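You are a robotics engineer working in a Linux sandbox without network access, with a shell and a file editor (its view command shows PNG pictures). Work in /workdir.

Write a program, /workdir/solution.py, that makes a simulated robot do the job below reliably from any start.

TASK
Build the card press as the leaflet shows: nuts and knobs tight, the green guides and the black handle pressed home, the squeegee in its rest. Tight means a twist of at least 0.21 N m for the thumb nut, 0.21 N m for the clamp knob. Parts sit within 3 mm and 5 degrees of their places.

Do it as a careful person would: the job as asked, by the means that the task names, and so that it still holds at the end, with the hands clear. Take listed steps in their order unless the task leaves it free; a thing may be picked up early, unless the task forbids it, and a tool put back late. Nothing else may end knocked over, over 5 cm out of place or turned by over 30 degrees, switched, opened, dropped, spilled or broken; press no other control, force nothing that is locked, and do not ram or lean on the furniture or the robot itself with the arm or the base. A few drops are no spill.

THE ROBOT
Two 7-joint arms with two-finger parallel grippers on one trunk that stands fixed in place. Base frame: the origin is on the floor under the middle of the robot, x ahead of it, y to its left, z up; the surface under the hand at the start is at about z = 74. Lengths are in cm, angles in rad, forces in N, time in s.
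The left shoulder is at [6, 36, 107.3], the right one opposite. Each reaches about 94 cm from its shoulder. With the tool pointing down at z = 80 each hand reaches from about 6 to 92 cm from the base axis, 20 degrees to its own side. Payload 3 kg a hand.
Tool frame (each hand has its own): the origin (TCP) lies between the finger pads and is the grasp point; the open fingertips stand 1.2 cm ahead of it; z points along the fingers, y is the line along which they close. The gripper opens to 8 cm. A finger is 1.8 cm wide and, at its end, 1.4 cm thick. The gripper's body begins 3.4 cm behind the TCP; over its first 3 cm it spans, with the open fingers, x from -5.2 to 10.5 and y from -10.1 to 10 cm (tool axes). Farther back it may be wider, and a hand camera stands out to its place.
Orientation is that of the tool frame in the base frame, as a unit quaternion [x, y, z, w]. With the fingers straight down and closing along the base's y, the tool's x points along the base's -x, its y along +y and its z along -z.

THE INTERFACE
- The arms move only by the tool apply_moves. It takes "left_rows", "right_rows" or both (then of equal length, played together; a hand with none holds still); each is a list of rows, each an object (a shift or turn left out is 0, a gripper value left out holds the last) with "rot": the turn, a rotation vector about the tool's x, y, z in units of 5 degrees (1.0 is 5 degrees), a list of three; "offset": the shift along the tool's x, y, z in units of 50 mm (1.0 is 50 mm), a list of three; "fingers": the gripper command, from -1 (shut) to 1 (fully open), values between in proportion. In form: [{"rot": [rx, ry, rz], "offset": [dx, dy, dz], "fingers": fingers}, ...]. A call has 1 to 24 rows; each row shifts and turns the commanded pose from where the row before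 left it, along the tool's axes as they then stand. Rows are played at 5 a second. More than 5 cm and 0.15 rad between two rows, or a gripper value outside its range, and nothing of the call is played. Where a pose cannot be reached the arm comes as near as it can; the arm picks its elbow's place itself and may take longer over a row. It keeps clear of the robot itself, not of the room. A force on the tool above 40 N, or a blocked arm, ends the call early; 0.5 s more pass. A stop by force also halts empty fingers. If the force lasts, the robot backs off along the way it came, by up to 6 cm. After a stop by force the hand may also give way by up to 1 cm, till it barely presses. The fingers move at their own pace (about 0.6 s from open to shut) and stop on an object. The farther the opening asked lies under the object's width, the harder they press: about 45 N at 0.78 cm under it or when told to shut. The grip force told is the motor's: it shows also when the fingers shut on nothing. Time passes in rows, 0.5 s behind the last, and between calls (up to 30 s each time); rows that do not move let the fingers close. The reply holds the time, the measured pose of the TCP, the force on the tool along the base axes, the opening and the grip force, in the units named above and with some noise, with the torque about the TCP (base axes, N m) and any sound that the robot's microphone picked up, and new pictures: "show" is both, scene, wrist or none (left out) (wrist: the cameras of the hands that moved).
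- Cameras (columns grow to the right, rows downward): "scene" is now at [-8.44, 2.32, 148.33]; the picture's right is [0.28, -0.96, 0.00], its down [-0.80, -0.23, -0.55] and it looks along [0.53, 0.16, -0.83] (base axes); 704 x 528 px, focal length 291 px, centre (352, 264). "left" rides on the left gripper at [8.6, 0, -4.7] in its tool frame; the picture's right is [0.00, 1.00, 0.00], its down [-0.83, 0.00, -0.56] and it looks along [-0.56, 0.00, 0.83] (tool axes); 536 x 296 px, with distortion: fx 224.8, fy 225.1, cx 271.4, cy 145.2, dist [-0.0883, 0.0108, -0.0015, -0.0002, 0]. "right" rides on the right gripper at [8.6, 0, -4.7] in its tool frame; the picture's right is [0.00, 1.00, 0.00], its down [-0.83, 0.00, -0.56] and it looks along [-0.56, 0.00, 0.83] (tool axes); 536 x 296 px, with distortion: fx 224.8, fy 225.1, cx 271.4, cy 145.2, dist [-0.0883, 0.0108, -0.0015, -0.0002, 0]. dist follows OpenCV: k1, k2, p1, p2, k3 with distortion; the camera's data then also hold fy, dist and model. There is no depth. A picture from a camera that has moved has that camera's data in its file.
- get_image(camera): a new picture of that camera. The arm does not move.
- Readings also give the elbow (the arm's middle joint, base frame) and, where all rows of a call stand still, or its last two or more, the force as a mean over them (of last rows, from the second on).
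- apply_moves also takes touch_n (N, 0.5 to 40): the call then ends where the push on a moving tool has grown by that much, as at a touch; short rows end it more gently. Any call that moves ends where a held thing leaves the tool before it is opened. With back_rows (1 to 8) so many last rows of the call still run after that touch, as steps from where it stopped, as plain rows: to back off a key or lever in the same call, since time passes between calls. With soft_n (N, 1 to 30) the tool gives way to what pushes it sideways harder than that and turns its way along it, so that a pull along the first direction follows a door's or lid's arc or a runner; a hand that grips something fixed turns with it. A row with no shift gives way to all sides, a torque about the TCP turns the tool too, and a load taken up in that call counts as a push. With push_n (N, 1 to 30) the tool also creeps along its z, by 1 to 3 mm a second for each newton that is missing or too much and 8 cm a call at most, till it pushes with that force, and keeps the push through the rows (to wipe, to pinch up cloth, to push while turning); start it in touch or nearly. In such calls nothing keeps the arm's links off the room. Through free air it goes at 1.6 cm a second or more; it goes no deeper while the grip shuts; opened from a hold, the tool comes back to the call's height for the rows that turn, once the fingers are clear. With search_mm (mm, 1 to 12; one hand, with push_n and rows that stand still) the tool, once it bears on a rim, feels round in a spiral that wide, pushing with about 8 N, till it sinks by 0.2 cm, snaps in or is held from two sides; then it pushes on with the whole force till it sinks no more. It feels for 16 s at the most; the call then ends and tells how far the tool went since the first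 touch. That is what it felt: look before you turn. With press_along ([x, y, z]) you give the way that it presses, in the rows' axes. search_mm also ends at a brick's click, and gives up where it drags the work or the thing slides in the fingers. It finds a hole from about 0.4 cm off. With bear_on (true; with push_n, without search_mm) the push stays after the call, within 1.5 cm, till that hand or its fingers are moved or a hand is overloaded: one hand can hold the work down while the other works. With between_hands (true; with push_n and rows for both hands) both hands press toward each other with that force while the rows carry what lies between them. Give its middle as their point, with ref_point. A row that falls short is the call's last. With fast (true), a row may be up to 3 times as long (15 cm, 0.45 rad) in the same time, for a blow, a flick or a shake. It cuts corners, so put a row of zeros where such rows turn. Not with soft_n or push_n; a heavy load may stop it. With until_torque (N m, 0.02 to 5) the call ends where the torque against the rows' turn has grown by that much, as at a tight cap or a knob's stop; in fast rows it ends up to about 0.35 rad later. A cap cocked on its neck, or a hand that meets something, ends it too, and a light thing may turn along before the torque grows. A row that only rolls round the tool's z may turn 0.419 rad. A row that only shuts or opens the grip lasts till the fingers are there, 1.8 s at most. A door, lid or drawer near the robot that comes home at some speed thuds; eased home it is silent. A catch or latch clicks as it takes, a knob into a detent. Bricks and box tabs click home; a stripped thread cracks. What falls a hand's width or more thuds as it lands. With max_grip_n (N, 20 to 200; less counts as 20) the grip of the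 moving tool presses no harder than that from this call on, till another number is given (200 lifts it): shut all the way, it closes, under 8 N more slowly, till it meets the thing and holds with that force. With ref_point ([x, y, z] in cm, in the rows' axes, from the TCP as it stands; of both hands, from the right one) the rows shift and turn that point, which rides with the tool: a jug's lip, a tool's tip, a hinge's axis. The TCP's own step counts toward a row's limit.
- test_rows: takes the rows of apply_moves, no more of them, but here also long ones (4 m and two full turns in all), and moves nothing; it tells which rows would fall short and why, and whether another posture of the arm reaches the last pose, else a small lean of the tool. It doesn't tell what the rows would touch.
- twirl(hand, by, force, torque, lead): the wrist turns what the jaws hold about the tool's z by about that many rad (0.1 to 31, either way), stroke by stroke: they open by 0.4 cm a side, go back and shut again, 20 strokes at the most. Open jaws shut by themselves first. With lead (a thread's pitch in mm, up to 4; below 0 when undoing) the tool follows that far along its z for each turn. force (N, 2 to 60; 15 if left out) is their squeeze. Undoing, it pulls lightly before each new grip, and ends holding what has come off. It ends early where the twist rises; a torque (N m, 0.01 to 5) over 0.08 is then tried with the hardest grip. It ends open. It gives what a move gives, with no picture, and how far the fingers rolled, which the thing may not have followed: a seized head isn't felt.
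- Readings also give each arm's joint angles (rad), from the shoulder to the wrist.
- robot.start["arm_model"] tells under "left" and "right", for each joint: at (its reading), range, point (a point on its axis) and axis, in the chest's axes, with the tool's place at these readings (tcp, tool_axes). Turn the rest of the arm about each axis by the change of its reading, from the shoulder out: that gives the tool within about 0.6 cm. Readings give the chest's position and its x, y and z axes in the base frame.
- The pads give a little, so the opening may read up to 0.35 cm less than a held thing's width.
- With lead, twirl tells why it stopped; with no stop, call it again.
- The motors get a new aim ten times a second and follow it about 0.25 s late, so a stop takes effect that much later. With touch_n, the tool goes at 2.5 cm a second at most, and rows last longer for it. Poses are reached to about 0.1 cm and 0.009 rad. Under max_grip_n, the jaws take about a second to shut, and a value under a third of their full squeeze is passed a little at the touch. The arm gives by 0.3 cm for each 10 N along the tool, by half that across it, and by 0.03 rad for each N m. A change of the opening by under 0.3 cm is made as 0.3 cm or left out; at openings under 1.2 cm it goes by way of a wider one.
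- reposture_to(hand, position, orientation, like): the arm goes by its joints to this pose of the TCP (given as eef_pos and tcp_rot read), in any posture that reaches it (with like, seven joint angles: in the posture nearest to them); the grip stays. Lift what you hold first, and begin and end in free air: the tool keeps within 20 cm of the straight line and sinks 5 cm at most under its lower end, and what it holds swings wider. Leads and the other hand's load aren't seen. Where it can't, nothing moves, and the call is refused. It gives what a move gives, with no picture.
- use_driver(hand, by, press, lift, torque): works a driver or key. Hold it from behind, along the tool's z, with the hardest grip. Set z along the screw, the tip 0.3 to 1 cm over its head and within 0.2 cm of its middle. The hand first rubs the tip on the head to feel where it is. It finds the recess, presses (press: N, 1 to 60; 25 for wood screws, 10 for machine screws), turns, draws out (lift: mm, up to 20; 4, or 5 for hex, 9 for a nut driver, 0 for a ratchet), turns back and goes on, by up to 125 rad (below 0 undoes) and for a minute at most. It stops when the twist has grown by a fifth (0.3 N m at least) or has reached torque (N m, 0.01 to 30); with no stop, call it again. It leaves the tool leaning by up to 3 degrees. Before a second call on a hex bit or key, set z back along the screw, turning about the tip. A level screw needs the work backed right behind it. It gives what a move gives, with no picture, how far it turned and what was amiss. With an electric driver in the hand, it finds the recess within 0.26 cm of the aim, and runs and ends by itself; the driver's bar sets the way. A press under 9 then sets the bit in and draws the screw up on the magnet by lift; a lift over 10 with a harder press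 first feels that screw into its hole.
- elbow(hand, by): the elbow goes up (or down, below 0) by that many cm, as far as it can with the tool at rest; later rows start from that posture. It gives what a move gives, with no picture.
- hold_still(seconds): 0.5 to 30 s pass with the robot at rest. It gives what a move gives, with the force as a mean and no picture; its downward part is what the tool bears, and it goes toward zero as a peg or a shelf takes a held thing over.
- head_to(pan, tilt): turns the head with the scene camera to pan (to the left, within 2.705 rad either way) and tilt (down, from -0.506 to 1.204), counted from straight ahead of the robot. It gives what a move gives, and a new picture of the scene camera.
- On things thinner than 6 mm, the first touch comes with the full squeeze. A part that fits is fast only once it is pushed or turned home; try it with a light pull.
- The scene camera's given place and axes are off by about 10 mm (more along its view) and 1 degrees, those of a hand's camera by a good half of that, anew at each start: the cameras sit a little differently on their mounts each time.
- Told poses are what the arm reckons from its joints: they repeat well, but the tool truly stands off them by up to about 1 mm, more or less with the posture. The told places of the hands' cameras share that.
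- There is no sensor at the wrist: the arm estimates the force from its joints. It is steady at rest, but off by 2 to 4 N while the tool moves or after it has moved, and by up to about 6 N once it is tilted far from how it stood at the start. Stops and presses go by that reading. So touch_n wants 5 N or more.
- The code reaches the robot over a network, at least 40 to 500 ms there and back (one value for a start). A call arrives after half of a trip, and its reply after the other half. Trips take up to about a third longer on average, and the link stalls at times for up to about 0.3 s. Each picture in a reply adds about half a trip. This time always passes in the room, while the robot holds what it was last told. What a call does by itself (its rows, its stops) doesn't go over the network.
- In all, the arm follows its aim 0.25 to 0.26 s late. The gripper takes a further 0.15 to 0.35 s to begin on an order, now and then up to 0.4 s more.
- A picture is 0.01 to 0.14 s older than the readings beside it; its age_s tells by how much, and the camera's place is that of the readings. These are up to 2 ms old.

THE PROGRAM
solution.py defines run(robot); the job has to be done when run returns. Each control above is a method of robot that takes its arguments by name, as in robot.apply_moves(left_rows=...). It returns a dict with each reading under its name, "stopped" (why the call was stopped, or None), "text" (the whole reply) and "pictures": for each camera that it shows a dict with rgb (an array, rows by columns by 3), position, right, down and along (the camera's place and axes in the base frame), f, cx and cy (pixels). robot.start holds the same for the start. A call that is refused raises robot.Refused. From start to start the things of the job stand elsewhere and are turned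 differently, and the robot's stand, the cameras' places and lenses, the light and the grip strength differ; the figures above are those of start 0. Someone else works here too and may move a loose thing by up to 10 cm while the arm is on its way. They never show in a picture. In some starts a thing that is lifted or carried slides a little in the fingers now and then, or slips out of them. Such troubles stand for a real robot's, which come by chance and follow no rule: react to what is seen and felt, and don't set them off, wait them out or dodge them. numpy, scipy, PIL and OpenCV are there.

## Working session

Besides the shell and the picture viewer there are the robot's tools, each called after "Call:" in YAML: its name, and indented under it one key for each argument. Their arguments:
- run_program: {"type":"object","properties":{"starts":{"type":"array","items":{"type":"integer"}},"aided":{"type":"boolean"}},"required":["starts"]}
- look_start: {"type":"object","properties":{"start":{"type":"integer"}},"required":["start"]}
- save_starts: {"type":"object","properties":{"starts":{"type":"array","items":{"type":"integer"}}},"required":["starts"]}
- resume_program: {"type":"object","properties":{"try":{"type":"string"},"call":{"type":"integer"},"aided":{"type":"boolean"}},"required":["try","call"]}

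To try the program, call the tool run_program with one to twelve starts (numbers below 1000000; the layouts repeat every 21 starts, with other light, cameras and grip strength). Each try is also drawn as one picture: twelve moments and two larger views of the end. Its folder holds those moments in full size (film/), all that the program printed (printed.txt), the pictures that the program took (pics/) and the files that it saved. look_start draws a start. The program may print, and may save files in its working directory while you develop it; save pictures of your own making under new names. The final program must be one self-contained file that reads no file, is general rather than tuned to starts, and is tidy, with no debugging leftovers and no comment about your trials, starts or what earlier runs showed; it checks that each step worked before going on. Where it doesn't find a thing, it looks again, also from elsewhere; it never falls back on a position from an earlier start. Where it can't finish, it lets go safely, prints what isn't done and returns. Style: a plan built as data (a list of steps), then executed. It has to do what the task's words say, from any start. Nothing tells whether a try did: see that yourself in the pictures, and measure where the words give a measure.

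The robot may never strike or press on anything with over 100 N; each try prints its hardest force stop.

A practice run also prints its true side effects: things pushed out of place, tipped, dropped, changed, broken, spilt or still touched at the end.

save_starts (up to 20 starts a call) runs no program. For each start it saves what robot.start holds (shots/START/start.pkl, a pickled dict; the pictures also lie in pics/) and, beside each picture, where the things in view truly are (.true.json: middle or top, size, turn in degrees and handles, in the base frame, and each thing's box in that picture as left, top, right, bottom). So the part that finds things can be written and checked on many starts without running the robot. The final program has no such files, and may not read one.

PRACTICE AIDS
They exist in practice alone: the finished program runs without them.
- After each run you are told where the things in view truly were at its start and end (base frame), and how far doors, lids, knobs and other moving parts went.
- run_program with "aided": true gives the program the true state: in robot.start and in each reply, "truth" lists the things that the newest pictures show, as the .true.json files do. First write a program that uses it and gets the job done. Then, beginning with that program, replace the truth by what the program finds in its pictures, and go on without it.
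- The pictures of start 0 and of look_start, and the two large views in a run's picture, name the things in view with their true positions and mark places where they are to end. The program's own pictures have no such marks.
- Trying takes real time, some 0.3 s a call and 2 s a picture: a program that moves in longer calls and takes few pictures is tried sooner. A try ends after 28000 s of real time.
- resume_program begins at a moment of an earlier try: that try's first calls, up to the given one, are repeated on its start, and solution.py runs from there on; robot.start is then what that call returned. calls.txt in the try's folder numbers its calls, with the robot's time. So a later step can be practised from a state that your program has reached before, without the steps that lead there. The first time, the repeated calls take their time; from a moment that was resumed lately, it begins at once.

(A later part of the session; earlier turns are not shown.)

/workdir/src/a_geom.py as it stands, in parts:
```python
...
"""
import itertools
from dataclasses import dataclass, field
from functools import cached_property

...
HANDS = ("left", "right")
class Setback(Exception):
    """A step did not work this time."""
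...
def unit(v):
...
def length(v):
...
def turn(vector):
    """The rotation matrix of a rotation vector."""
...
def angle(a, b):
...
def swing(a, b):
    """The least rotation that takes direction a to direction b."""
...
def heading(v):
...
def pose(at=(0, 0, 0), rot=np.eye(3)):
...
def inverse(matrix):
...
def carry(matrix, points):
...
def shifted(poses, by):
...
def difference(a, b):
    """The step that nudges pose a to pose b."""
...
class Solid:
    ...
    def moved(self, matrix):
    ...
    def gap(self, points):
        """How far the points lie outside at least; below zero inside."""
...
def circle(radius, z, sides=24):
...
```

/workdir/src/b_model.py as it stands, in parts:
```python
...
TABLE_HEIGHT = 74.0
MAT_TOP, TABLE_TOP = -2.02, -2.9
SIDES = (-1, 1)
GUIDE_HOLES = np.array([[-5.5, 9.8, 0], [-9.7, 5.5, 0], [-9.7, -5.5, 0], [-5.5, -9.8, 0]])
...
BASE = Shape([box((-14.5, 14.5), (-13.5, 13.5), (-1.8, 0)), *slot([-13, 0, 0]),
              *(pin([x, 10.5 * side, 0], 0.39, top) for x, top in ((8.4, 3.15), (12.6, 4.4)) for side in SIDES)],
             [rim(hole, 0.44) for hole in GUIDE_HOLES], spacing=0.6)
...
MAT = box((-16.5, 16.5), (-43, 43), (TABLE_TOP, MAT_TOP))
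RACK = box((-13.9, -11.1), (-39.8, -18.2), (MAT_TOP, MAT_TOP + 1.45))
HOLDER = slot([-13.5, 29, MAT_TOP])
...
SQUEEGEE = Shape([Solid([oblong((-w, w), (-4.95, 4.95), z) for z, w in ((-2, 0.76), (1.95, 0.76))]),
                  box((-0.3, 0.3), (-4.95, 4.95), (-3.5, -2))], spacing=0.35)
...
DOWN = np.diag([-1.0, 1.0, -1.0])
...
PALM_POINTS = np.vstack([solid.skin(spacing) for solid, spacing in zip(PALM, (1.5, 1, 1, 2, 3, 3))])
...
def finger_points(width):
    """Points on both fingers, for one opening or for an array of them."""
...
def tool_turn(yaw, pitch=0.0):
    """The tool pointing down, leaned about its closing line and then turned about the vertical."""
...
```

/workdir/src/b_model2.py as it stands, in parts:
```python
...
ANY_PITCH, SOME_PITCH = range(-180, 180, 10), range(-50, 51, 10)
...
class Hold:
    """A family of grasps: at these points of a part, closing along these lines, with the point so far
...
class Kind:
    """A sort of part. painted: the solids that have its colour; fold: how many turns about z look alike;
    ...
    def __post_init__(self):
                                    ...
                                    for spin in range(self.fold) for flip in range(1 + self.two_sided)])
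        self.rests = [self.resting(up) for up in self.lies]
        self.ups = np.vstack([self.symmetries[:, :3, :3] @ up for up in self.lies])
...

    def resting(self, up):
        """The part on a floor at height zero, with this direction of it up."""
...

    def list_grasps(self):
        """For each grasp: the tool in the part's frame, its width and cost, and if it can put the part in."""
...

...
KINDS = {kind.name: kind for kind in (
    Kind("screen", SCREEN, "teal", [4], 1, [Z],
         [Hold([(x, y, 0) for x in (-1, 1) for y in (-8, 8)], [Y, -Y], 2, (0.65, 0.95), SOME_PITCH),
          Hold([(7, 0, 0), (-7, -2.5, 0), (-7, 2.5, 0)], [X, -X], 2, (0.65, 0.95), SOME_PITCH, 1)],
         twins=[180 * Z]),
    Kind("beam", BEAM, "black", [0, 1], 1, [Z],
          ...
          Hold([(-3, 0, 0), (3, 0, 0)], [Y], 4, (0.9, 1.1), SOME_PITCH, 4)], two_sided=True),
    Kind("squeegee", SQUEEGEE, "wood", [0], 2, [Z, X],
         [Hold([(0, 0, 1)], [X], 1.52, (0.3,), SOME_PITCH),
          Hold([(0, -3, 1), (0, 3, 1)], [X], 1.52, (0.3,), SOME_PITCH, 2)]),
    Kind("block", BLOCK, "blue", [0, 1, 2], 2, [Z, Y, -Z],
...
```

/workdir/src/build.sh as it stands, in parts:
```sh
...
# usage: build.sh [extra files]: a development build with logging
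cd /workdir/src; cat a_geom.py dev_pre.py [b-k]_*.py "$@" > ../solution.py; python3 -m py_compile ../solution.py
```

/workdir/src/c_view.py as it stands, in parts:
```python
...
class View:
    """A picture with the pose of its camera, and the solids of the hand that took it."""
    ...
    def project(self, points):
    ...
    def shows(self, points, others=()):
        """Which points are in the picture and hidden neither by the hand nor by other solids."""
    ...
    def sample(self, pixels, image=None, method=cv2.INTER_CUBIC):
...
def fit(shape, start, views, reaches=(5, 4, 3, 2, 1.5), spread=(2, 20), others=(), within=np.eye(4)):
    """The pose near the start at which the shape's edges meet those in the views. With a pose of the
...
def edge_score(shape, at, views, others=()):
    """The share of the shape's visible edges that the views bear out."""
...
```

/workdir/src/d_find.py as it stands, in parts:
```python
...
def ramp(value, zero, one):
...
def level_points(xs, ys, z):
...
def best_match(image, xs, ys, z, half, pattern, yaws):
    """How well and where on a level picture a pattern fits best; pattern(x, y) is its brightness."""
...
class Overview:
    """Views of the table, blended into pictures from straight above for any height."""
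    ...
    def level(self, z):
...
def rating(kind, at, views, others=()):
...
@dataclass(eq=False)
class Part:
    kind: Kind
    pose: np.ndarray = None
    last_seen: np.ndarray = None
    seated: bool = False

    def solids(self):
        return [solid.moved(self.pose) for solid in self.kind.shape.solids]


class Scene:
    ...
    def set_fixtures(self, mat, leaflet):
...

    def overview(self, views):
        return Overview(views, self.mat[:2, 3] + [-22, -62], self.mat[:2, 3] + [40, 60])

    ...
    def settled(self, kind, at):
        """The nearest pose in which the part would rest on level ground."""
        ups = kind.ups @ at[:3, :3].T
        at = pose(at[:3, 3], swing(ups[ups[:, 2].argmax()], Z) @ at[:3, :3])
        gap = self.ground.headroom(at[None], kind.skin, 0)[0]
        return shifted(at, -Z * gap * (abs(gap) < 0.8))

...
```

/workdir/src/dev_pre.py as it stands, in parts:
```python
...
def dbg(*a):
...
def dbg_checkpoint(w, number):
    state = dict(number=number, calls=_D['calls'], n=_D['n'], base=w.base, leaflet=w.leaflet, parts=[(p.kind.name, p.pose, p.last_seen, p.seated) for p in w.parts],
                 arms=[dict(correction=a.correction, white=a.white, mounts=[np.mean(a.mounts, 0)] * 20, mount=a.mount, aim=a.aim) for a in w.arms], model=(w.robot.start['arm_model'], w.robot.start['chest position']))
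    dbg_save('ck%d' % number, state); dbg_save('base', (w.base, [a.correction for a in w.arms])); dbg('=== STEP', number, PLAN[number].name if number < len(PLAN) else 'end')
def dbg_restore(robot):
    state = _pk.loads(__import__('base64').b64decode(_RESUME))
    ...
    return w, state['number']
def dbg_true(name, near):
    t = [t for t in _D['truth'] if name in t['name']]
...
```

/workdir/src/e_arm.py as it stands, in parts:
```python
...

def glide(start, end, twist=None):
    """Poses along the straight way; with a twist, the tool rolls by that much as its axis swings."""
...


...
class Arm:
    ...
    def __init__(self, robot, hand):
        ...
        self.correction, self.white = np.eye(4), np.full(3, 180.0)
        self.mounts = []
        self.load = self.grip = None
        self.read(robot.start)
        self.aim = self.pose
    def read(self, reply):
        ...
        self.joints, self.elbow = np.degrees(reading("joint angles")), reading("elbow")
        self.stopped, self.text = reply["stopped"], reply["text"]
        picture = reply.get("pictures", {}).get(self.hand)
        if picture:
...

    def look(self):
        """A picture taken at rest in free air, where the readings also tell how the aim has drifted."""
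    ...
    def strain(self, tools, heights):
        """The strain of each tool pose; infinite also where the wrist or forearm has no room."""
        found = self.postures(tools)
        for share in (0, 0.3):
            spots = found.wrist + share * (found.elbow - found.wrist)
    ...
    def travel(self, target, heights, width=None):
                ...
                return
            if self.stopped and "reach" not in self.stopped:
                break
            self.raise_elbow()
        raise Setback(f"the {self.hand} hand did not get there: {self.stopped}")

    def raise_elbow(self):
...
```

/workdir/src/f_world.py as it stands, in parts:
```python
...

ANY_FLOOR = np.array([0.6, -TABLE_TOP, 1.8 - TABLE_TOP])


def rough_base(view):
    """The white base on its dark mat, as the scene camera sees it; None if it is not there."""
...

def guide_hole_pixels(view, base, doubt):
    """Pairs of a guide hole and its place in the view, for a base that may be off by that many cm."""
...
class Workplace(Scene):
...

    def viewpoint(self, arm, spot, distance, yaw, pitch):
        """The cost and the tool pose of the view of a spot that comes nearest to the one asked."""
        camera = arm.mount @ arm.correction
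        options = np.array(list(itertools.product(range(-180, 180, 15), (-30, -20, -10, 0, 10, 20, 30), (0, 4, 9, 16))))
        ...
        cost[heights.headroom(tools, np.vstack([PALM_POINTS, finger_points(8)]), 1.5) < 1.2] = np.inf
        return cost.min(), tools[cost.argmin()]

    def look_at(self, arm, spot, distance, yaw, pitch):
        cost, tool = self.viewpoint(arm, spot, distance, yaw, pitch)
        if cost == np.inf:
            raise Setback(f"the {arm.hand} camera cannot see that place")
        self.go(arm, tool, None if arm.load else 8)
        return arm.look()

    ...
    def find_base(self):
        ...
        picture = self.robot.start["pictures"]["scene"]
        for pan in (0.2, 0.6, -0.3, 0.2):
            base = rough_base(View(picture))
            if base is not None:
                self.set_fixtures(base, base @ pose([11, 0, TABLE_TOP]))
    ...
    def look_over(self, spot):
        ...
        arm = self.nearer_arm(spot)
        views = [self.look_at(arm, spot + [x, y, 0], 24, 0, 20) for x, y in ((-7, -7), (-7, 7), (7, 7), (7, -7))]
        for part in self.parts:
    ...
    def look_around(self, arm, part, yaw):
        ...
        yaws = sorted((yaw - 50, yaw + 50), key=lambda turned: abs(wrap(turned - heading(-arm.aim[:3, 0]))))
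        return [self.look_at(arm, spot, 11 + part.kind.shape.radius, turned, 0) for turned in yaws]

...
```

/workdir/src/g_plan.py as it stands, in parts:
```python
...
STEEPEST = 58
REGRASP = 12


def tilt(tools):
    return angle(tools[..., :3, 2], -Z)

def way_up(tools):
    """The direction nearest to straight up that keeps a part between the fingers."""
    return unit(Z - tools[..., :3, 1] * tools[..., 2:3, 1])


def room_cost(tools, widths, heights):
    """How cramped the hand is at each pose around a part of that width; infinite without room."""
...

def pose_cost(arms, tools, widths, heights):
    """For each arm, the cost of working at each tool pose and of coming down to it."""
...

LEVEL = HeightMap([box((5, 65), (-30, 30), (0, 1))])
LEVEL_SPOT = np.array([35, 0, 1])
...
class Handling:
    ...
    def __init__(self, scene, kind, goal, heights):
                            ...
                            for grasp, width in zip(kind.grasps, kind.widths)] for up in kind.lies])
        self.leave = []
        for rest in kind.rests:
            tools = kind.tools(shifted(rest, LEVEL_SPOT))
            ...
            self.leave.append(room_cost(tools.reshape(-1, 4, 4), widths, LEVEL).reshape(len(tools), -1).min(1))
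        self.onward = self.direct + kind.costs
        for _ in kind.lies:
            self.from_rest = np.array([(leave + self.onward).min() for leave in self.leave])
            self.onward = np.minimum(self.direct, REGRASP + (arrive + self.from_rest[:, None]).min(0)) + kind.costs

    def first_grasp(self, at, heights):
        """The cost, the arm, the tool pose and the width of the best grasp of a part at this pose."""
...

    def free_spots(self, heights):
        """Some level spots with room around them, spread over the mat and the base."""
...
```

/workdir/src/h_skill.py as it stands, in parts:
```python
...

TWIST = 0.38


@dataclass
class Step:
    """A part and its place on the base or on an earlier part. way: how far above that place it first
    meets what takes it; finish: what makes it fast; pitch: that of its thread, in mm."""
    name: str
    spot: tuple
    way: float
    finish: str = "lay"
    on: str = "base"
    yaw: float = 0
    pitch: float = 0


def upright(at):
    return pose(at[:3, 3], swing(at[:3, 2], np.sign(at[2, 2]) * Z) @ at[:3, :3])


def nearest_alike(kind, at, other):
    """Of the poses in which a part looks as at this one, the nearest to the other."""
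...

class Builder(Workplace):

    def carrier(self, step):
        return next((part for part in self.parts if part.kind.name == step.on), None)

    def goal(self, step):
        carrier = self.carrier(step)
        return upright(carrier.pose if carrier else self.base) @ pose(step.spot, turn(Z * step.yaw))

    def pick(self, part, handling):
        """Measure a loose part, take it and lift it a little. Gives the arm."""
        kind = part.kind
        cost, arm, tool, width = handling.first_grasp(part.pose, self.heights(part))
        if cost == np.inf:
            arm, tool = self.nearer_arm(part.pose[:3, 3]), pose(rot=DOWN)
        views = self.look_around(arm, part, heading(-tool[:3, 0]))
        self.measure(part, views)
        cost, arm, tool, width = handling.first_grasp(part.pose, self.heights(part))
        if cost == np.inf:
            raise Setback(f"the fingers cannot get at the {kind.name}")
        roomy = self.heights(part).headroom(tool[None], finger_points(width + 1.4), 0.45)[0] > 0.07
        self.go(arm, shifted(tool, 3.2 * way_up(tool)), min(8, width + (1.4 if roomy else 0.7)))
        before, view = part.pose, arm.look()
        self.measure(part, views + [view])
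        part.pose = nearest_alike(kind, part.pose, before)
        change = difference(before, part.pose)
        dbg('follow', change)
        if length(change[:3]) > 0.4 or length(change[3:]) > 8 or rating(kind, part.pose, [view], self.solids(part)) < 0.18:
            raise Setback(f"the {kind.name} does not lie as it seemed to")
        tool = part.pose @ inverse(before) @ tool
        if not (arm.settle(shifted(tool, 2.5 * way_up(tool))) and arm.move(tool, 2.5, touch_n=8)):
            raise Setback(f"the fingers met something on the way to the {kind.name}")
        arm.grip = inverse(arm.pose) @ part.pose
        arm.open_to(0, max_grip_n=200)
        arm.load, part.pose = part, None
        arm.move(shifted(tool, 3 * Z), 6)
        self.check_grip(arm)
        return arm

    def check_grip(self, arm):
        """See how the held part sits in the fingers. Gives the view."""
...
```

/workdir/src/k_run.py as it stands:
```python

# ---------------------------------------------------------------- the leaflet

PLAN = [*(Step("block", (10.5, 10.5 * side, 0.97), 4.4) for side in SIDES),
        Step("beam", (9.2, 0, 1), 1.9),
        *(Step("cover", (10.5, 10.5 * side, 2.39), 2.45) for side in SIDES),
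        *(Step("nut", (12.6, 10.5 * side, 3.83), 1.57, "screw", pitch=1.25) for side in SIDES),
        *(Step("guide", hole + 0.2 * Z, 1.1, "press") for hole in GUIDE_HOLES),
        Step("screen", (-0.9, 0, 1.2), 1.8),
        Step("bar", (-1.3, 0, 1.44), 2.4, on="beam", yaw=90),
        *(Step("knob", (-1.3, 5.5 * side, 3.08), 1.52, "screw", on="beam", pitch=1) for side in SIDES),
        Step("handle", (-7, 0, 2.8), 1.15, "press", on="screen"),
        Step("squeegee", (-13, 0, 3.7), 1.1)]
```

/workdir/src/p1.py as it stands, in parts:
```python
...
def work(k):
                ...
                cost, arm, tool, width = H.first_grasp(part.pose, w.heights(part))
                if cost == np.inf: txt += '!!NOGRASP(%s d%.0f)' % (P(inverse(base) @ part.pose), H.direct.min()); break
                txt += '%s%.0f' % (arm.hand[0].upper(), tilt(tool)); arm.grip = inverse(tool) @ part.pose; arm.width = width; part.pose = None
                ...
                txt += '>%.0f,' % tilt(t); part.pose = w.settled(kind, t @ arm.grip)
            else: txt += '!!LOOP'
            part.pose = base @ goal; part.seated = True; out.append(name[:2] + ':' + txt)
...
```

```bash
cd /workdir/src && python3 - <<'E'
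from ed import F
with F('b_model.py') as r:
    r('(-39.8, -18.2)', '(-39.3, -18.7)')
with F('b_model2.py') as r:
    r('''    Kind("squeegee", SQUEEGEE, "wood", [0], 2, [Z, X],
         [Hold([(0, 0, 1)], [X], 1.52, (0.3,), SOME_PITCH),
          Hold([(0, -3, 1), (0, 3, 1)], [X], 1.52, (0.3,), SOME_PITCH, 2)]),''',
      '''    Kind("squeegee", SQUEEGEE, "wood", [0], 2, [Z, X, Y],
         [Hold([(0, 0, 1)], [X], 1.6, (0.3,), SOME_PITCH),
          Hold([(0, -3, 0.6), (0, 3, 0.6)], [X], 1.6, (0.6,), SOME_PITCH, 2),
          Hold([(0, -3.3, -0.78), (0, 3.3, -0.78)], [Z, -Z], 5.45, (0.7, 1.2), range(-180, 180, 15), 2)], slack=3),''')
    r.between('    def resting(self, up):', '    def list_grasps', '''    def levelled(self, at):
        """The part tipped from this pose into the nearest way in which it can lie."""
        ups = self.ups @ at[:3, :3].T
        return pose(at[:3, 3], swing(ups[ups[:, 2].argmax()], Z) @ at[:3, :3])

    def grounded(self, at):
        """The part lowered from this pose to a floor at height zero."""
        return shifted(at, -Z * carry(at, self.shape.corners)[:, 2].min())

''')
    r('self.rests = [self.resting(up) for up in self.lies]', 'self.rests = [self.grounded(pose(rot=swing(up, Z))) for up in self.lies]')
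with F('d_find.py') as r:
    r('''        ups = kind.ups @ at[:3, :3].T
        at = pose(at[:3, 3], swing(ups[ups[:, 2].argmax()], Z) @ at[:3, :3])
''', '''        at = kind.levelled(at)
''')
    r('''    def overview(self, views):''', '''    def over_base(self, points, margin):
        return BASE.solids[0].gap(carry(inverse(self.base), points) * [1, 1, 0]) < margin

    def free_spots(self, radius, off_base):
        """Some level spots with room around them, spread over the mat and the base."""
        heights = self.heights()
        grid = carry(self.mat, level_points(np.arange(-10, 13, 2), np.arange(-40, 41, 2), 0).reshape(-1, 3))
        disc = np.vstack([circle(r, 0, 36) for r in np.linspace(0, radius + 2, 20)])
        tops = heights.height(grid[:, None] + disc, 0.45)
        grid[:, 2] = tops.max(1)
        holes = length(grid[:, None] - carry(self.base, GUIDE_HOLES)).min(1)
        grid = grid[(np.ptp(tops, axis=1) < 0.1) & (grid[:, 2] < self.ground.height(grid) + 0.1)
                    & (holes > 3.5) & ~(off_base & self.over_base(grid, 1))]
        crowding = np.maximum(0, heights.height(grid[:, None] + 2.2 * disc) - grid[:, 2:]).mean(1)
        spots = []
        for spot in grid[np.argsort(crowding + abs(grid[:, 1]) / 200)]:
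            if all(length(spot - other) > 7 for other in spots):
                spots.append(spot)
        return spots[:16]

    def overview(self, views):''')
with F('e_arm.py') as r:
    r('''        self.mounts = []
        self.load = self.grip = None
''', '''        self.mounts, self.shunned = [], []
        self.load = self.grip = self.source = None
        self.snaps = 0
''')
    r('''        self.stopped, self.text = reply["stopped"], reply["text"]
''', '''        self.stopped, self.text = reply["stopped"] or "", reply["text"]
        self.snaps += bool(re.search("heard:.*snap", self.text))
''')
    r('''        """The strain of each tool pose; infinite also where the wrist or forearm has no room."""
        found = self.postures(tools)
''', '''        """The strain of each tool pose: more near poses that have failed, and infinite where the wrist
        or the forearm has no room."""
        found = self.postures(tools)
        for failed in self.shunned:
            found.strain += 10 * (length((tools - failed)[:, :3, 3]) + 2 * length((tools - failed)[:, :3, 0]) < 1)
''')
    r('''            if self.stopped and "reach" not in self.stopped:
                break
            self.raise_elbow()
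        raise''', '''            if self.stopped and "reach" not in self.stopped:
                break
            self.raise_elbow()
        self.shunned.append(target)
        raise''')
with F('a_geom.py') as r:
    r('import itertools\n', 'import itertools\nimport re\n')
with F('f_world.py') as r:
    r.between('def rough_base(view):', 'def guide_hole_pixels', '''def rough_base(picture, xs, ys, z):
    """The white base on its dark mat in a level picture; None if it is not there."""
    light = np.log(picture.min(-1).clip(0.03))
    match, base = best_match(light, xs, ys, z, (17, 20), lambda x, y: (abs(x) < 14.5) & (abs(y) < 13.5),
                             range(-30, 31, 2))
    dbg('rough base', match, P(base))
    return base if match > 0.45 else None


''')
    r('''    def viewpoint(self, arm, spot, distance, yaw, pitch):
        """The cost and the tool pose of the view of a spot that comes nearest to the one asked."""
''', '''    def look_at(self, arm, spot, distance, yaw, pitch, unlike=()):
        """Take the view of a spot that comes nearest to the one asked and differs from some others."""
''')
    r('''        return cost.min(), tools[cost.argmin()]

    def look_at(self, arm, spot, distance, yaw, pitch):
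        cost, tool = self.viewpoint(arm, spot, distance, yaw, pitch)
        if cost == np.inf:
            raise Setback(f"the {arm.hand} camera cannot see that place")
        self.go(arm, tool, None if arm.load else 8)
''', '''        for view in unlike:
            cost += 6 * ramp(angle(sight[:, 0] - spot, view.eye - spot), 45, 10)
        if cost.min() == np.inf:
            raise Setback(f"the {arm.hand} camera cannot see that place")
        self.go(arm, tools[cost.argmin()], None if arm.load else 8)
''')
    r('''        for pan in (0.2, 0.6, -0.3, 0.2):
            base = rough_base(View(picture))
''', '''        grid = np.arange(15, 105, 0.5), np.arange(-60, 90, 0.5), TABLE_HEIGHT - TABLE_TOP
        for pan in (0.2, 0.6, -0.3, 0.2):
            view = View(picture)
            base = rough_base(view.sample(view.project(level_points(*grid))) / 180, *grid)
''')
    r.between('        return [self.look_at(arm, spot, 11 + part', None, '''        views = []
        for turned in yaws:
            views.append(self.look_at(arm, spot, 11 + part.kind.shape.radius, turned, 0, views))
        return views

    def track_base(self, views, start=None, doubt=0.3):
        """Measure the base anew: a light push slides it on its mat."""
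        start = self.base if start is None else start
        start = pose(np.r_[start[:2, 3], self.mat[2, 3]], start)
        others = self.part_solids()
        base = fit(BASE, start, views, (9, 6, 4, 3, 2, 1.5), (doubt, doubt, 0.01, 1e-3, 1e-3, doubt), others)
        dbg('track', edge_score(BASE, base, views, others), edge_score(BASE, start, views, others), difference(start, base))
        if edge_score(BASE, base, views, others) < 0.42:
            raise Setback("the base is not where it was")
        self.set_base(base)

    def relocate_base(self):
        """Find the base again from above, however far it has slid."""
        middle = self.base[:3, 3]
        views = [self.look_at(self.nearer_arm(middle), middle + [x, y, 0], 28, 0, 20) for x, y in SQUARE]
        overview = Overview(views, middle - 27, middle + 27)
        self.track_base(views, rough_base(overview.level(middle[2]), overview.xs, overview.ys, middle[2]), 1)
''')
    r('for x, y in ((-7, -7), (-7, 7), (7, 7), (7, -7))]', 'for x, y in SQUARE]')
    r('ANY_FLOOR = np.array([0.6, -TABLE_TOP, 1.8 - TABLE_TOP])\n', 'ANY_FLOOR = np.array([0.6, -TABLE_TOP, 1.8 - TABLE_TOP])\nSQUARE = (-7, -7), (-7, 7), (7, 7), (7, -7)\n')
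with F('g_plan.py') as r:
    r.between('def room_cost', 'def pose_cost', '''def finger_room(tools, widths, heights, within=0):
    return heights.headroom(tools, finger_points(widths), within) > 0.07


def room_cost(tools, widths, heights):
    """How cramped the hand is at each pose around a part of that width; infinite without room."""
    widths = np.broadcast_to(widths, len(tools))
    cost = np.where(tilt(tools) < STEEPEST, (tilt(tools) / 25) ** 2 + tilt(tools) / 25, np.inf)
    for lift, gape, within, penalty in [(0, 0, 0, np.inf), (1.5, *GAPES[0])] + [(0, *entry) for entry in GAPES]:
        left = np.flatnonzero(cost < np.inf)
        raised = shifted(tools[left], lift * way_up(tools[left]))
        cost[left[~finger_room(raised, widths[left] + gape, heights, within)]] += penalty
    for within, needed, penalty in ((0.45, 0.2, np.inf), (1.5, 0.6, 1.5)):
        left = np.flatnonzero(cost < np.inf)
        cost[left[heights.headroom(tools[left], PALM_POINTS, within) < needed]] += penalty
    return cost


def opening(tool, width, heights):
    """The widest opening around a part of that width for which there is room."""
    gapes = [gape for gape, within, _ in GAPES if finger_room(tool[None], width + gape, heights, within)[0]]
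    return min(8, width + max(gapes, default=GAPES[0][0]))


''')
    r('''REGRASP = 12
''', '''REGRASP = 12
# How much wider than a part the fingers open, the room around them, and the cost of not having it.
GAPES = (0.4, 0, np.inf), (0.7, 0.15, 6), (1.4, 0.45, 1.5)
''')
    r('''LEVEL = HeightMap(''', '''def rough_grasp(arms, kind, at, heights):
    """The cost, the arm, the tool pose and the width of any grasp that gets hold of a part that lies
    awkwardly. The part may turn as the fingers shut."""
    skin, options = carry(at, kind.skin), []
    points = np.unique(np.round([point for hold in kind.holds for point in hold.points]), axis=0)
    points = [kind.middle, *(point for point in points if length(point) > 1.5)]
    for point, yaw, pitch, depth in itertools.product(points, range(0, 360, 10), SOME_PITCH, (0.25, 0.55, 0.85)):
        spot, rot = carry(at, point), tool_turn(yaw, pitch)
        along, across, _ = ((skin - spot) @ tool_turn(yaw)).T
        across = across[abs(along) < 1.6 + abs(pitch) / 30]
        tool = pose(spot + rot @ [0, (across.min() + across.max()) / 2, -depth], rot)
        options.append((tool, np.ptp(across), np.ptp(across) + length(point - kind.middle) + 6 * depth))
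    tools, widths, costs = map(np.array, zip(*options))
    costs = np.where(widths < 7.4, costs, np.inf) + pose_cost(arms, tools, widths, heights)
    arm, best = np.unravel_index(costs.argmin(), costs.shape)
    dbg('rough', kind.name, costs.min(), HANDS[arm], widths[best], P(tools[best] @ pose(rot=DOWN)))
    return costs.min(), arms[arm], tools[best], widths[best]


LEVEL = HeightMap(''')
    r.between('        self.leave = []\n', '        self.onward = self.direct', '        leave = np.array([self.level_costs(rest) for rest in kind.rests])\n')
    r('self.from_rest = np.array([(leave + self.onward).min() for leave in self.leave])', 'self.from_rest = (leave + self.onward.min(0)).min(1)')
    r('''    def first_grasp(self''', '''    def level_costs(self, lying):
        """The cost of each grasp of the part as it lies on a free floor at the origin."""
        tools = self.kind.tools(shifted(lying, LEVEL_SPOT))
        widths = np.repeat(self.kind.widths, tools.shape[1])
        return room_cost(tools.reshape(-1, 4, 4), widths, LEVEL).reshape(len(tools), -1).min(1)

    def first_grasp(self''')
    r.between('    def free_spots(self', None, '''    def resting_place(self, arm, aside):
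        """The pose in which to let go of the held part so that a better grasp can follow. Put aside, it
        keeps its lie and stays off the base. Without room anywhere, it goes back to where it was."""
        kind, heights = self.kind, self.scene.heights()
        places = np.array([pose(spot, turn(Z * yaw)) for spot in self.scene.free_spots(kind.shape.radius, aside)
                           for yaw in range(0, 360, 30)])
        options = []
        for up, onward in [(arm.source[2, :3], 99), *([] if aside else zip(kind.lies, self.from_rest))]:
            cost, tool = release(kind, arm.grip, arm.width, up, 0.6)
            if cost < np.inf and len(places):
                options.append((cost + onward, tool))
        for _, tool in sorted(options, key=lambda option: option[0]):
            costs = pose_cost([arm], places @ tool, arm.width, heights)[0]
            lying = kind.grounded(kind.levelled(tool @ arm.grip))
            likely = np.argsort(self.level_costs(lying) + self.onward.min(0))[:4]

            def total(number):
                onward = grasp_costs(self.arms, kind, places[number] @ lying, heights, likely)[0] + self.onward
                return costs[number] + min(99, onward.min())
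            if costs.min() < np.inf:
                dbg('rest', P(lying))
                return places[min(np.argsort(costs)[:60], key=total)] @ tool @ arm.grip
        return arm.source
''')
with F('h_skill.py') as r:
    r.between('TWIST = 0.38', 'def upright', '''TWIST = 0.38


@dataclass
class Step:
    """A part and its place on the base. way: how far above that place it first meets what takes it;
    finish: what makes it fast; on: the earlier part that takes it; pitch: that of its thread, in mm."""
    name: str
    spot: tuple
    way: float
    finish: str = "lay"
    on: str = None
    yaw: float = 0
    pitch: float = 0

    @property
    def place(self):
        return pose(self.spot, turn(Z * self.yaw))


''')
    r.between('class Builder', None, '''class Builder(Workplace):
    """Carries out the steps of the plan."""

    def prepare(self, plan):
        self.parts = [Part(KINDS[step.name]) for step in plan]
        self.find_base()
        overview = self.overview(self.calibrate())
        self.find_leaflet(overview)
        self.take_stock(overview, self.table + ANY_FLOOR[:1])

    def carrier(self, step):
        return next((part for part in self.parts if part.kind.name == step.on and part.seated), None)

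    def goal(self, step):
        """The place of a step's part, with the play of the part that takes it."""
        carrier = self.carrier(step)
        return (carrier.pose @ inverse(carrier.seated.place) if carrier else self.base) @ step.place

    def miss(self, part, step):
        """How far a part is off its place: sideways, upward, leaning and turned."""
        goal = self.goal(step)
        off = difference(goal, nearest_alike(part.kind, part.pose, goal))
        dbg('miss', step.name, off, dbg_true(step.name, goal[:3, 3]).get('centre'))
        return length(off[:2]), off[2], length(off[3:5]), 0 if part.kind.axial else abs(off[5])

    def grasp(self, part, handling):
        """Measure a loose part and shut the fingers on it. Gives the arm, and whether the grasp is exact."""
        kind, heights = part.kind, self.heights(part)
        cost, arm, tool, width = handling.first_grasp(part.pose, heights)
        if cost == np.inf:
            arm, tool = self.nearer_arm(part.pose[:3, 3]), pose(rot=DOWN)
        views = self.look_around(arm, part, heading(-tool[:3, 0]))
        self.measure(part, views)
        cost, arm, tool, width = handling.first_grasp(part.pose, heights)
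        exact = cost < np.inf
        if not exact:
            cost, arm, tool, width = rough_grasp(self.arms, kind, part.pose, heights)
        if cost == np.inf:
            raise Setback(f"the fingers cannot get at the {kind.name}")
        self.go(arm, shifted(tool, 3.2 * way_up(tool)), opening(tool, width, heights))
        before, view = part.pose, arm.look()
        self.measure(part, views + [view])
        part.pose = nearest_alike(kind, part.pose, before)
        change = difference(before, part.pose)
        dbg('follow', change)
        if length(change[:3]) > 0.4 or length(change[3:]) > 8 or rating(kind, part.pose, [view], self.solids(part)) < 0.18:
            raise Setback(f"the {kind.name} does not lie as it seemed to")
        tool = part.pose @ inverse(before) @ tool
        if not (arm.settle(shifted(tool, 2.5 * way_up(tool))) and arm.move(tool, 2.5, touch_n=8)):
            arm.shunned.append(tool)
            raise Setback(f"the fingers met something on the way to the {kind.name}")
        arm.grip = inverse(arm.pose) @ part.pose
        arm.open_to(0, max_grip_n=200)
        arm.load, arm.source, part.pose = part, part.pose, None
        return arm, exact

    def check_grip(self, arm):
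        """See how the held part sits in the fingers. Gives the view, or None if that does not show it."""
        kind, view = arm.load.kind, arm.look()
        if arm.width < 0.3:
            raise Setback(f"the {kind.name} is not in the fingers")
        fits = [fit(kind.shape, arm.pose, [view], (5, 4, 3, 2, 1.5), (0.1, 0.1, 0.01, 0.7, 0.7, 0.7), within=arm.grip)]
        fits += [fit(kind.shape, shifted(arm.pose, -slid * Z), [view], (9, 6, 4, 3, 2, 1.5), (0.5, 0.1, 0.5, 3, 10, 3),
                     within=arm.grip) for slid in (0, 0.5)]
        scores = [edge_score(kind.shape, at, [view]) for at in fits]
        best = np.argmax(np.add(scores, [0.15, 0, 0]))
        dbg_grip(arm, fits[best], scores[best], view, np.array(scores))
        if scores[best] < 0.33:
            return None
        arm.grip = inverse(arm.pose) @ fits[best]
        view.hand_solids += [solid.moved(fits[best]) for solid in kind.shape.solids]
        return view

    def set_down(self, arm, lying):
        part = arm.load
        self.go(arm, shifted(lying @ inverse(arm.grip), 3 * Z))
        self.check_grip(arm)
        arm.move(shifted(lying @ inverse(arm.grip), 0.03 * Z), 2.5, touch_n=7)
        arm.let_go()
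        part.pose = self.settled(part.kind, part.pose)
        arm.rise(3)

    def insert(self, arm, tool, step):
        """Bring the held part over its place, take aim again, and lower it as far as it goes."""
        carrier, within = self.carrier(step), inverse(self.goal(step)) @ tool @ arm.grip
        self.go(arm, shifted(tool, (step.way + 1.2) * Z))
        view = self.check_grip(arm)
        if not view:
            raise Setback(f"the {step.name} has shifted in the fingers")
        self.track_base([view])
        if carrier:
            before = carrier.pose
            carrier.pose = fit(carrier.kind.shape, carrier.pose, [view], (6, 4, 3, 2, 1.5),
                               (0.1, 0.1, 0.005, 1e-3, 1e-3, 0.2), self.solids(carrier))
            dbg('carrier', difference(before, carrier.pose), edge_score(carrier.kind.shape, carrier.pose, [view], self.solids(carrier)))
        tool = self.goal(step) @ within @ inverse(arm.grip)
        entered = tool[2, 3] + {"lay": 0.3, "press": 0.5, "screw": 1}[step.finish]
        arm.settle(shifted(tool, (step.way + 0.3) * Z))
        arm.move(tool, 1.2, touch_n=9)
        dbg('inserted', difference(tool @ arm.grip, arm.pose @ arm.grip))
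        if arm.pose[2, 3] > entered:
            arm.play([arm.aim] * 5, push_n=10, search_mm=3, press_along=(-arm.aim[2, :3]).tolist())
            dbg('searched', difference(tool @ arm.grip, arm.pose @ arm.grip))
        if arm.pose[2, 3] > entered or arm.width < 0.3:
            raise Setback(f"the {step.name} does not go in")

    def lay(self, arm, step):
        arm.let_go()

    def press(self, arm, step):
        """Push the part with the shut fingertips till it snaps home."""
        part, snaps = arm.load, arm.snaps
        arm.let_go()
        part.pose[2, 3] = self.goal(step)[2, 3]
        top = pose(part.pose[:3, 3] + Z * (part.kind.shape.corners[:, 2].max() + 1.2), upright(arm.aim))
        arm.move(shifted(top, 1.2 * Z), 6)
        arm.open_to(0)
        for force in (29, 34):
            arm.move(shifted(top, 0.7 * Z), 2)
            arm.move(shifted(top, -1.8 * Z), 0.6, touch_n=force)
            dbg('pressed', arm.pose[2, 3] - top[2, 3], arm.snaps - snaps)
            if arm.snaps > snaps:
                break

    def screw(self, arm, step):
        """Run a nut down its stud till it takes the twist asked."""
        part, seat = arm.load, self.goal(step)[2, 3]
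        part.pose, arm.load = arm.pose @ arm.grip, None
        part.pose[2, 3] = seat
        arm.call("twirl", by=12, torque=TWIST, lead=step.pitch)
        for _ in range(7):
            if arm.stopped:
                break
            arm.move(upright(shifted(arm.aim, (seat + 0.85 - arm.aim[2, 3]) * Z)))
            arm.call("twirl", by=31, torque=TWIST, lead=0.1)
        slipped = re.search(r"at about ([\\d.]+) N m", arm.stopped)
        if not ("torque asked" in arm.stopped or slipped and float(slipped[1]) > 0.75 * TWIST):
            raise Setback(f"the {step.name} is not tight")

    def bring(self, part, step):
        """Put a part into its place, turning it over or changing hands as needed. Gives the arm."""
        handling = Handling(self, part.kind, self.goal(step), self.heights(part))
        for _ in range(6):
            aside, above, lean, _ = self.miss(part, step)
            arm, exact = self.grasp(part, handling)
            if step.finish != "lay" and aside < 0.8 and above < step.way - 0.4 and lean < 12:
                return arm
            arm.rise(3)
            known = exact and self.check_grip(arm)
            tool = handling.goal_tool(arm) if known else None
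            if tool is not None:
                self.insert(arm, tool, step)
                return arm
            self.set_down(arm, handling.resting_place(arm, aside=not known))
        raise Setback(f"the {step.name} would not turn the right way up")

    def choose(self, step):
        """The part for a step: one that lies on the base already, or else the handiest."""
        kind = KINDS[step.name]
        loose = [part for part in self.parts if part.kind is kind and not part.seated]
        if all(part.pose is None for part in loose):
            self.find(loose[0])
        handling = Handling(self, kind, self.goal(step), self.heights())
        return min((part for part in loose if part.pose is not None),
                   key=lambda part: (not self.over_base(part.pose[:3, 3], 0.5),
                                     handling.first_grasp(part.pose, self.heights(part))[0]))

    def clear_base(self, but):
        """Take loose parts that have come to lie on the base off it."""
        for part in self.parts:
            if part is not but and not part.seated and part.pose is not None and self.over_base(part.pose[:3, 3], 0.5):
                handling = Handling(self, part.kind, self.base @ part.kind.rests[0], self.ground)
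                arm, _ = self.grasp(part, handling)
                arm.rise(3)
                self.set_down(arm, handling.resting_place(arm, aside=True))

    def sits(self, arm, part, step, yaw):
        views = self.look_around(arm, part, yaw)
        self.track_base(views)
        self.measure(part, views)
        aside, above, lean, turned = self.miss(part, step)
        dbg('RESULT', step.name, np.array([aside, above, lean, turned]))
        return np.hypot(aside, above) < 0.3 and max(lean, turned) < 4

    def build(self, step):
        part = self.choose(step)
        self.clear_base(but=part)
        arm = self.bring(part, step)
        getattr(self, step.finish)(arm, step)
        arm.rise(3)
        yaw = heading(-arm.aim[:3, 0])
        if not (self.sits(arm, part, step, yaw) or self.sits(arm, part, step, yaw + 120)):
            raise Setback(f"the {step.name} does not sit in its place")
        goal = self.goal(step)
        part.pose, part.seated = upright(nearest_alike(part.kind, part.pose, goal)), step
        part.pose[2, 3] = goal[2, 3]

    def free_hands(self):
        """Lift the hands clear, and put what they still hold back where it was."""
        for arm in self.arms:
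            if arm.load:
                arm.look()
                if arm.width < 0.3:
                    arm.load.last_seen, arm.load = arm.pose[:3, 3], None
            if arm.aim[2, 3] < self.table + 12:
                arm.rise(3)
            if arm.load:
                self.set_down(arm, arm.source)

    def recover(self):
        """After a setback: free the hands, and look at the place where it happened."""
        spot = min(self.arms, key=lambda arm: arm.aim[2, 3]).aim[:3, 3]
        self.free_hands()
        if self.over_base(spot, 5):
            self.relocate_base()
        self.look_over(spot)
''')
with F('e_arm.py') as r:
    r('''    def look(self):''', '''    def let_go(self):
        self.load.pose, self.load = self.pose @ self.grip, None
        self.open_to(self.width + 1)

    def rise(self, height):
        self.move(shifted(self.aim, height * (Z if self.load else way_up(self.aim))), 6)

    def look(self):''')
    r('''def glide(start''', '''def way_up(tools):
    """The direction nearest to straight up that keeps a part between the open fingers."""
    return unit(Z - tools[..., :3, 1] * tools[..., 2:3, 1])


def glide(start''')
with F('g_plan.py') as r:
    r.between('def way_up', 'def finger_room', '')
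with F('d_find.py') as r:
    r('''class Part:
    kind: Kind
    pose: np.ndarray = None
    last_seen: np.ndarray = None
    seated: bool = False
''', '''class Part:
    """One part of the kit. seated: the step that has put it in its place."""
    kind: Kind
    pose: np.ndarray = None
    last_seen: np.ndarray = None
    seated: object = None
''')
open('k_run.py', 'w').write('''

# ---------------------------------------------------------------- the leaflet

PLAN = [*(Step("block", (10.5, 10.5 * side, 0.99), 4.4) for side in SIDES),
        Step("beam", (9.2, 0, 1.01), 1.9),
        *(Step("cover", (10.5, 10.5 * side, 2.41), 2.45) for side in SIDES),
        *(Step("nut", (12.6, 10.5 * side, 3.83), 1.57, "screw", pitch=1.25) for side in SIDES),
        *(Step("guide", hole + 0.21 * Z, 1.1, "press") for hole in GUIDE_HOLES),
        Step("screen", (-0.9, 0, 1.2), 1.8),
        Step("bar", (7.9, 0, 2.42), 2.4, on="beam", yaw=90),
        *(Step("knob", (7.9, 5.5 * side, 4.08), 1.52, "screw", on="beam", pitch=1) for side in SIDES),
        Step("handle", (-7.9, 0, 4.02), 1.15, "press", on="screen"),
        Step("squeegee", (-13, 0, 3.68), 1.1)]
ATTEMPTS = 7


def persist(builder, action, recover):
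    """Do something till it works, recovering after each setback. Tells whether it did."""
    for attempt in range(ATTEMPTS):
        try:
            if attempt and recover:
                builder.recover()
            action()
            return True
        except (Setback, builder.robot.Refused) as setback:
            dbg('SETBACK', setback)
            print("Setback:", setback)
    return False


def run(robot):
    builder, steps = Builder(robot), list(PLAN)
    if persist(builder, lambda: builder.prepare(PLAN), recover=False):
        while steps and persist(builder, lambda: builder.build(steps[0]), recover=True):
            print("In place:", steps.pop(0).name)
        persist(builder, builder.free_hands, recover=False)
        for arm in builder.arms:
            persist(builder, lambda: builder.park(arm), recover=False)
    print("Not done: " + ", ".join(step.name for step in steps) if steps else "The card press is built.")
''')
open('x_run.py', 'w').write('''

_build, _prepare, _run = Builder.build, Builder.prepare, run
def _b(self, step):
    number = [s is step for s in _PLAN].index(True)
    if _D.get('step') != number: dbg_checkpoint(self, number)
    _D['step'] = number
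    _build(self, step)
def _p(self, plan):
    if self.robot.start['clock'] > 1: dbg_restore(self)
    else: _prepare(self, _PLAN)
Builder.build, Builder.prepare, _PLAN = _b, _p, list(PLAN)
def run(robot):
    first = 0
    if robot.start['clock'] > 1:
        state = _pk.loads(__import__('base64').b64decode(_RESUME)); first = state['number']
        robot.start.setdefault('arm_model', state['model'][0]); robot.start.setdefault('chest position', state['model'][1])
    PLAN[:] = _PLAN[first:LAST]
    global print
    print = lambda *a, _print=print, **k: _print(*a, **k) if 'file' in k or a[0] != 'In place:' else None
    _run(robot)
''')
with F('dev_pre.py') as r:
    r("base=w.base, leaflet=w.leaflet, parts=[(p.kind.name, p.pose, p.last_seen, p.seated) for p in w.parts]", "base=w.base, mat=w.mat, leaflet=w.leaflet, parts=[(p.kind.name, p.pose, p.last_seen, p.seated and 1 + [s is p.seated for s in _PLAN].index(True)) for p in w.parts]")
    r("PLAN[number].name if number < len(PLAN) else 'end'", "_PLAN[number].name")
    r.between('def dbg_restore', 'def dbg_true', '''def dbg_restore(w):
    state = _pk.loads(__import__('base64').b64decode(_RESUME))
    w.set_fixtures(state['mat'], state['leaflet']); w.set_base(state['base']); _D['calls'] = state['calls']
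    w.parts = [Part(KINDS[n], p, l, s and _PLAN[s - 1]) for n, p, l, s in state['parts']]
    for a, d in zip(w.arms, state['arms']): a.__dict__.update(d)
''')
with F('p1.py') as r:
    r.between("                if cost == np.inf: txt", "            else: txt += '!!LOOP'", '''                exact = cost < np.inf
                if not exact: cost, arm, tool, width = rough_grasp(w.arms, kind, part.pose, w.heights(part)); txt += '!rough(%.0f w%.1f)' % (cost, width)
                if cost == np.inf: txt += '!!NOGRASP(%s d%.0f)' % (P(inverse(base) @ part.pose), H.direct.min()); break
                if opening(tool, width, w.heights(part)) < width + .5: txt += '~'
                txt += '%s%.0f' % (arm.hand[0].upper(), tilt(tool)); arm.grip = inverse(tool) @ part.pose; arm.width = width; arm.source = part.pose; part.pose = None
                if exact and H.goal_tool(arm) is not None: break
                t = H.resting_place(arm, not exact)
                if t is arm.source: txt += '!!NOREST'; break
                txt += '>%.0f,' % tilt(t @ inverse(arm.grip)); part.pose = w.settled(kind, t)
''')
E
./build.sh x_run.py x_opt.py; export OMP_NUM_THREADS=1 OPENBLAS_NUM_THREADS=1; python3 f1.py 12 7 1 5| cut -c1-150; time python3 p1.py 2>&1 | grep -o "^[0-9]* (\|\S*[!~]\S*\( w\S*\)\?\|.*Error.*\|.*line.*" | tr '\n' ' '
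```

```text
== 12 leaflet [24.31  0.91 -2.9 ] tilt 0.0/36 yaw 2.8 score 0.52 19s
!! guide 3 sc 0.15 [0.13] col 0.81 err [ 0.17 -0.29 -0.7 ] tilt 148/114 1.3s
!! cover 2 sc 0.54 [0.22] col 0.87 err [22.26 12.1   0.3 ] tilt 64/0 2.4s
== 7 leaflet [23.52  0.06 -2.9 ] tilt 0.0/-56 yaw -0.7 score 0.51 20s
!! guide 3 sc 0.20 [0.18] col 0.70 err [ 0.02 -0.   -0.04] tilt 99/114 1.2s
== 1 leaflet [22.55  2.05 -2.9 ] tilt 0.0/-109 yaw 4.3 score 0.46 19s
!! guide 3 sc 0.30 [0.21] col 0.90 err [ 0.09 -0.08  0.19] tilt 109/96 1.1s
== 5 leaflet [22.13 -0.89 -2.9 ] tilt 0.0/-108 yaw 7.0 score 0.61 19s
0 ( 1 ( gu:~L20>48,R48 gu:~L14>14,L44>22,R48 2 ( gu:~L20>48,R48 gu:~L20>48,R48 ha:~L0 3 ( gu:!rough(6 w2.7)R0>0,R44>22,R48 4 ( 5 ( gu:!rough(6 w2.6)L0>0,R44>22,R48 6 ( bl:~L0 gu:~L20>48,R48 7 ( 8 ( bl:!rough(15 w4.4)R30>30,L10 9 ( 10 ( 11 ( gu:~L20>48,R48 12 ( kn:~L0 13 ( 14 ( gu:~R14>44,R48 gu:~L20>48,R48 ha:~R0 15 ( nu:!rough(8 w2.7)L0>0,L0 16 ( 17 ( 18 ( 19 ( 20 ( 
real	2m0.614s
user	3m49.985s
sys	0m0.849s
```

```bash
cd /workdir/src && cat > t2.py <<'E'
from off import *
ims = []
for k in (12, 7, 1, 3):
    base, leaf, found = pickle.load(open('/workdir/v/layout%d.pkl' % k, 'rb'))
    _, corr, V = loadrun(RUNS[k]); V = V[-18:]
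    name, at, sc = min([f for f in found if f[0] == 'guide'], key=lambda f: f[2])
    print(k, P(inverse(base) @ at), sc)
    vs = sorted([v for v in V if v.shows(at[None, :3, 3])[0]], key=lambda v: length(v.eye - at[:3, 3]))[:5]
    for v in (vs + vs)[:5]:
        c = v.project(at[:3, 3]).astype(int); r = 35; s = 3.7
        im = cv2.warpAffine(v.raw, np.array([[s, 0, (0.5 - c[0] + r) * s - .5], [0, s, (0.5 - c[1] + r) * s - .5]], float), (260, 260), flags=cv2.INTER_CUBIC)
        draw(im, v, KINDS[name].shape, at, s, origin=c - r)
        ims.append(tag(im, k))
grid(ims, 5, 'a')
E
python3 t2.py
```

```text
12 [  8.68 -45.91  -2.17] tilt 148.1/-76 yaw 90.3 0.15203472348095234
7 [  2.61 -46.46  -1.84] tilt 98.8/-47 yaw 152.9 0.20013084520626628
1 [-15.68 -21.71  -0.43] tilt 109.2/15 yaw -164.9 0.29719309624062445
3 [ 23.21 -44.    -1.56] tilt 114.0/-66 yaw 114.3 0.3034820281368423
```

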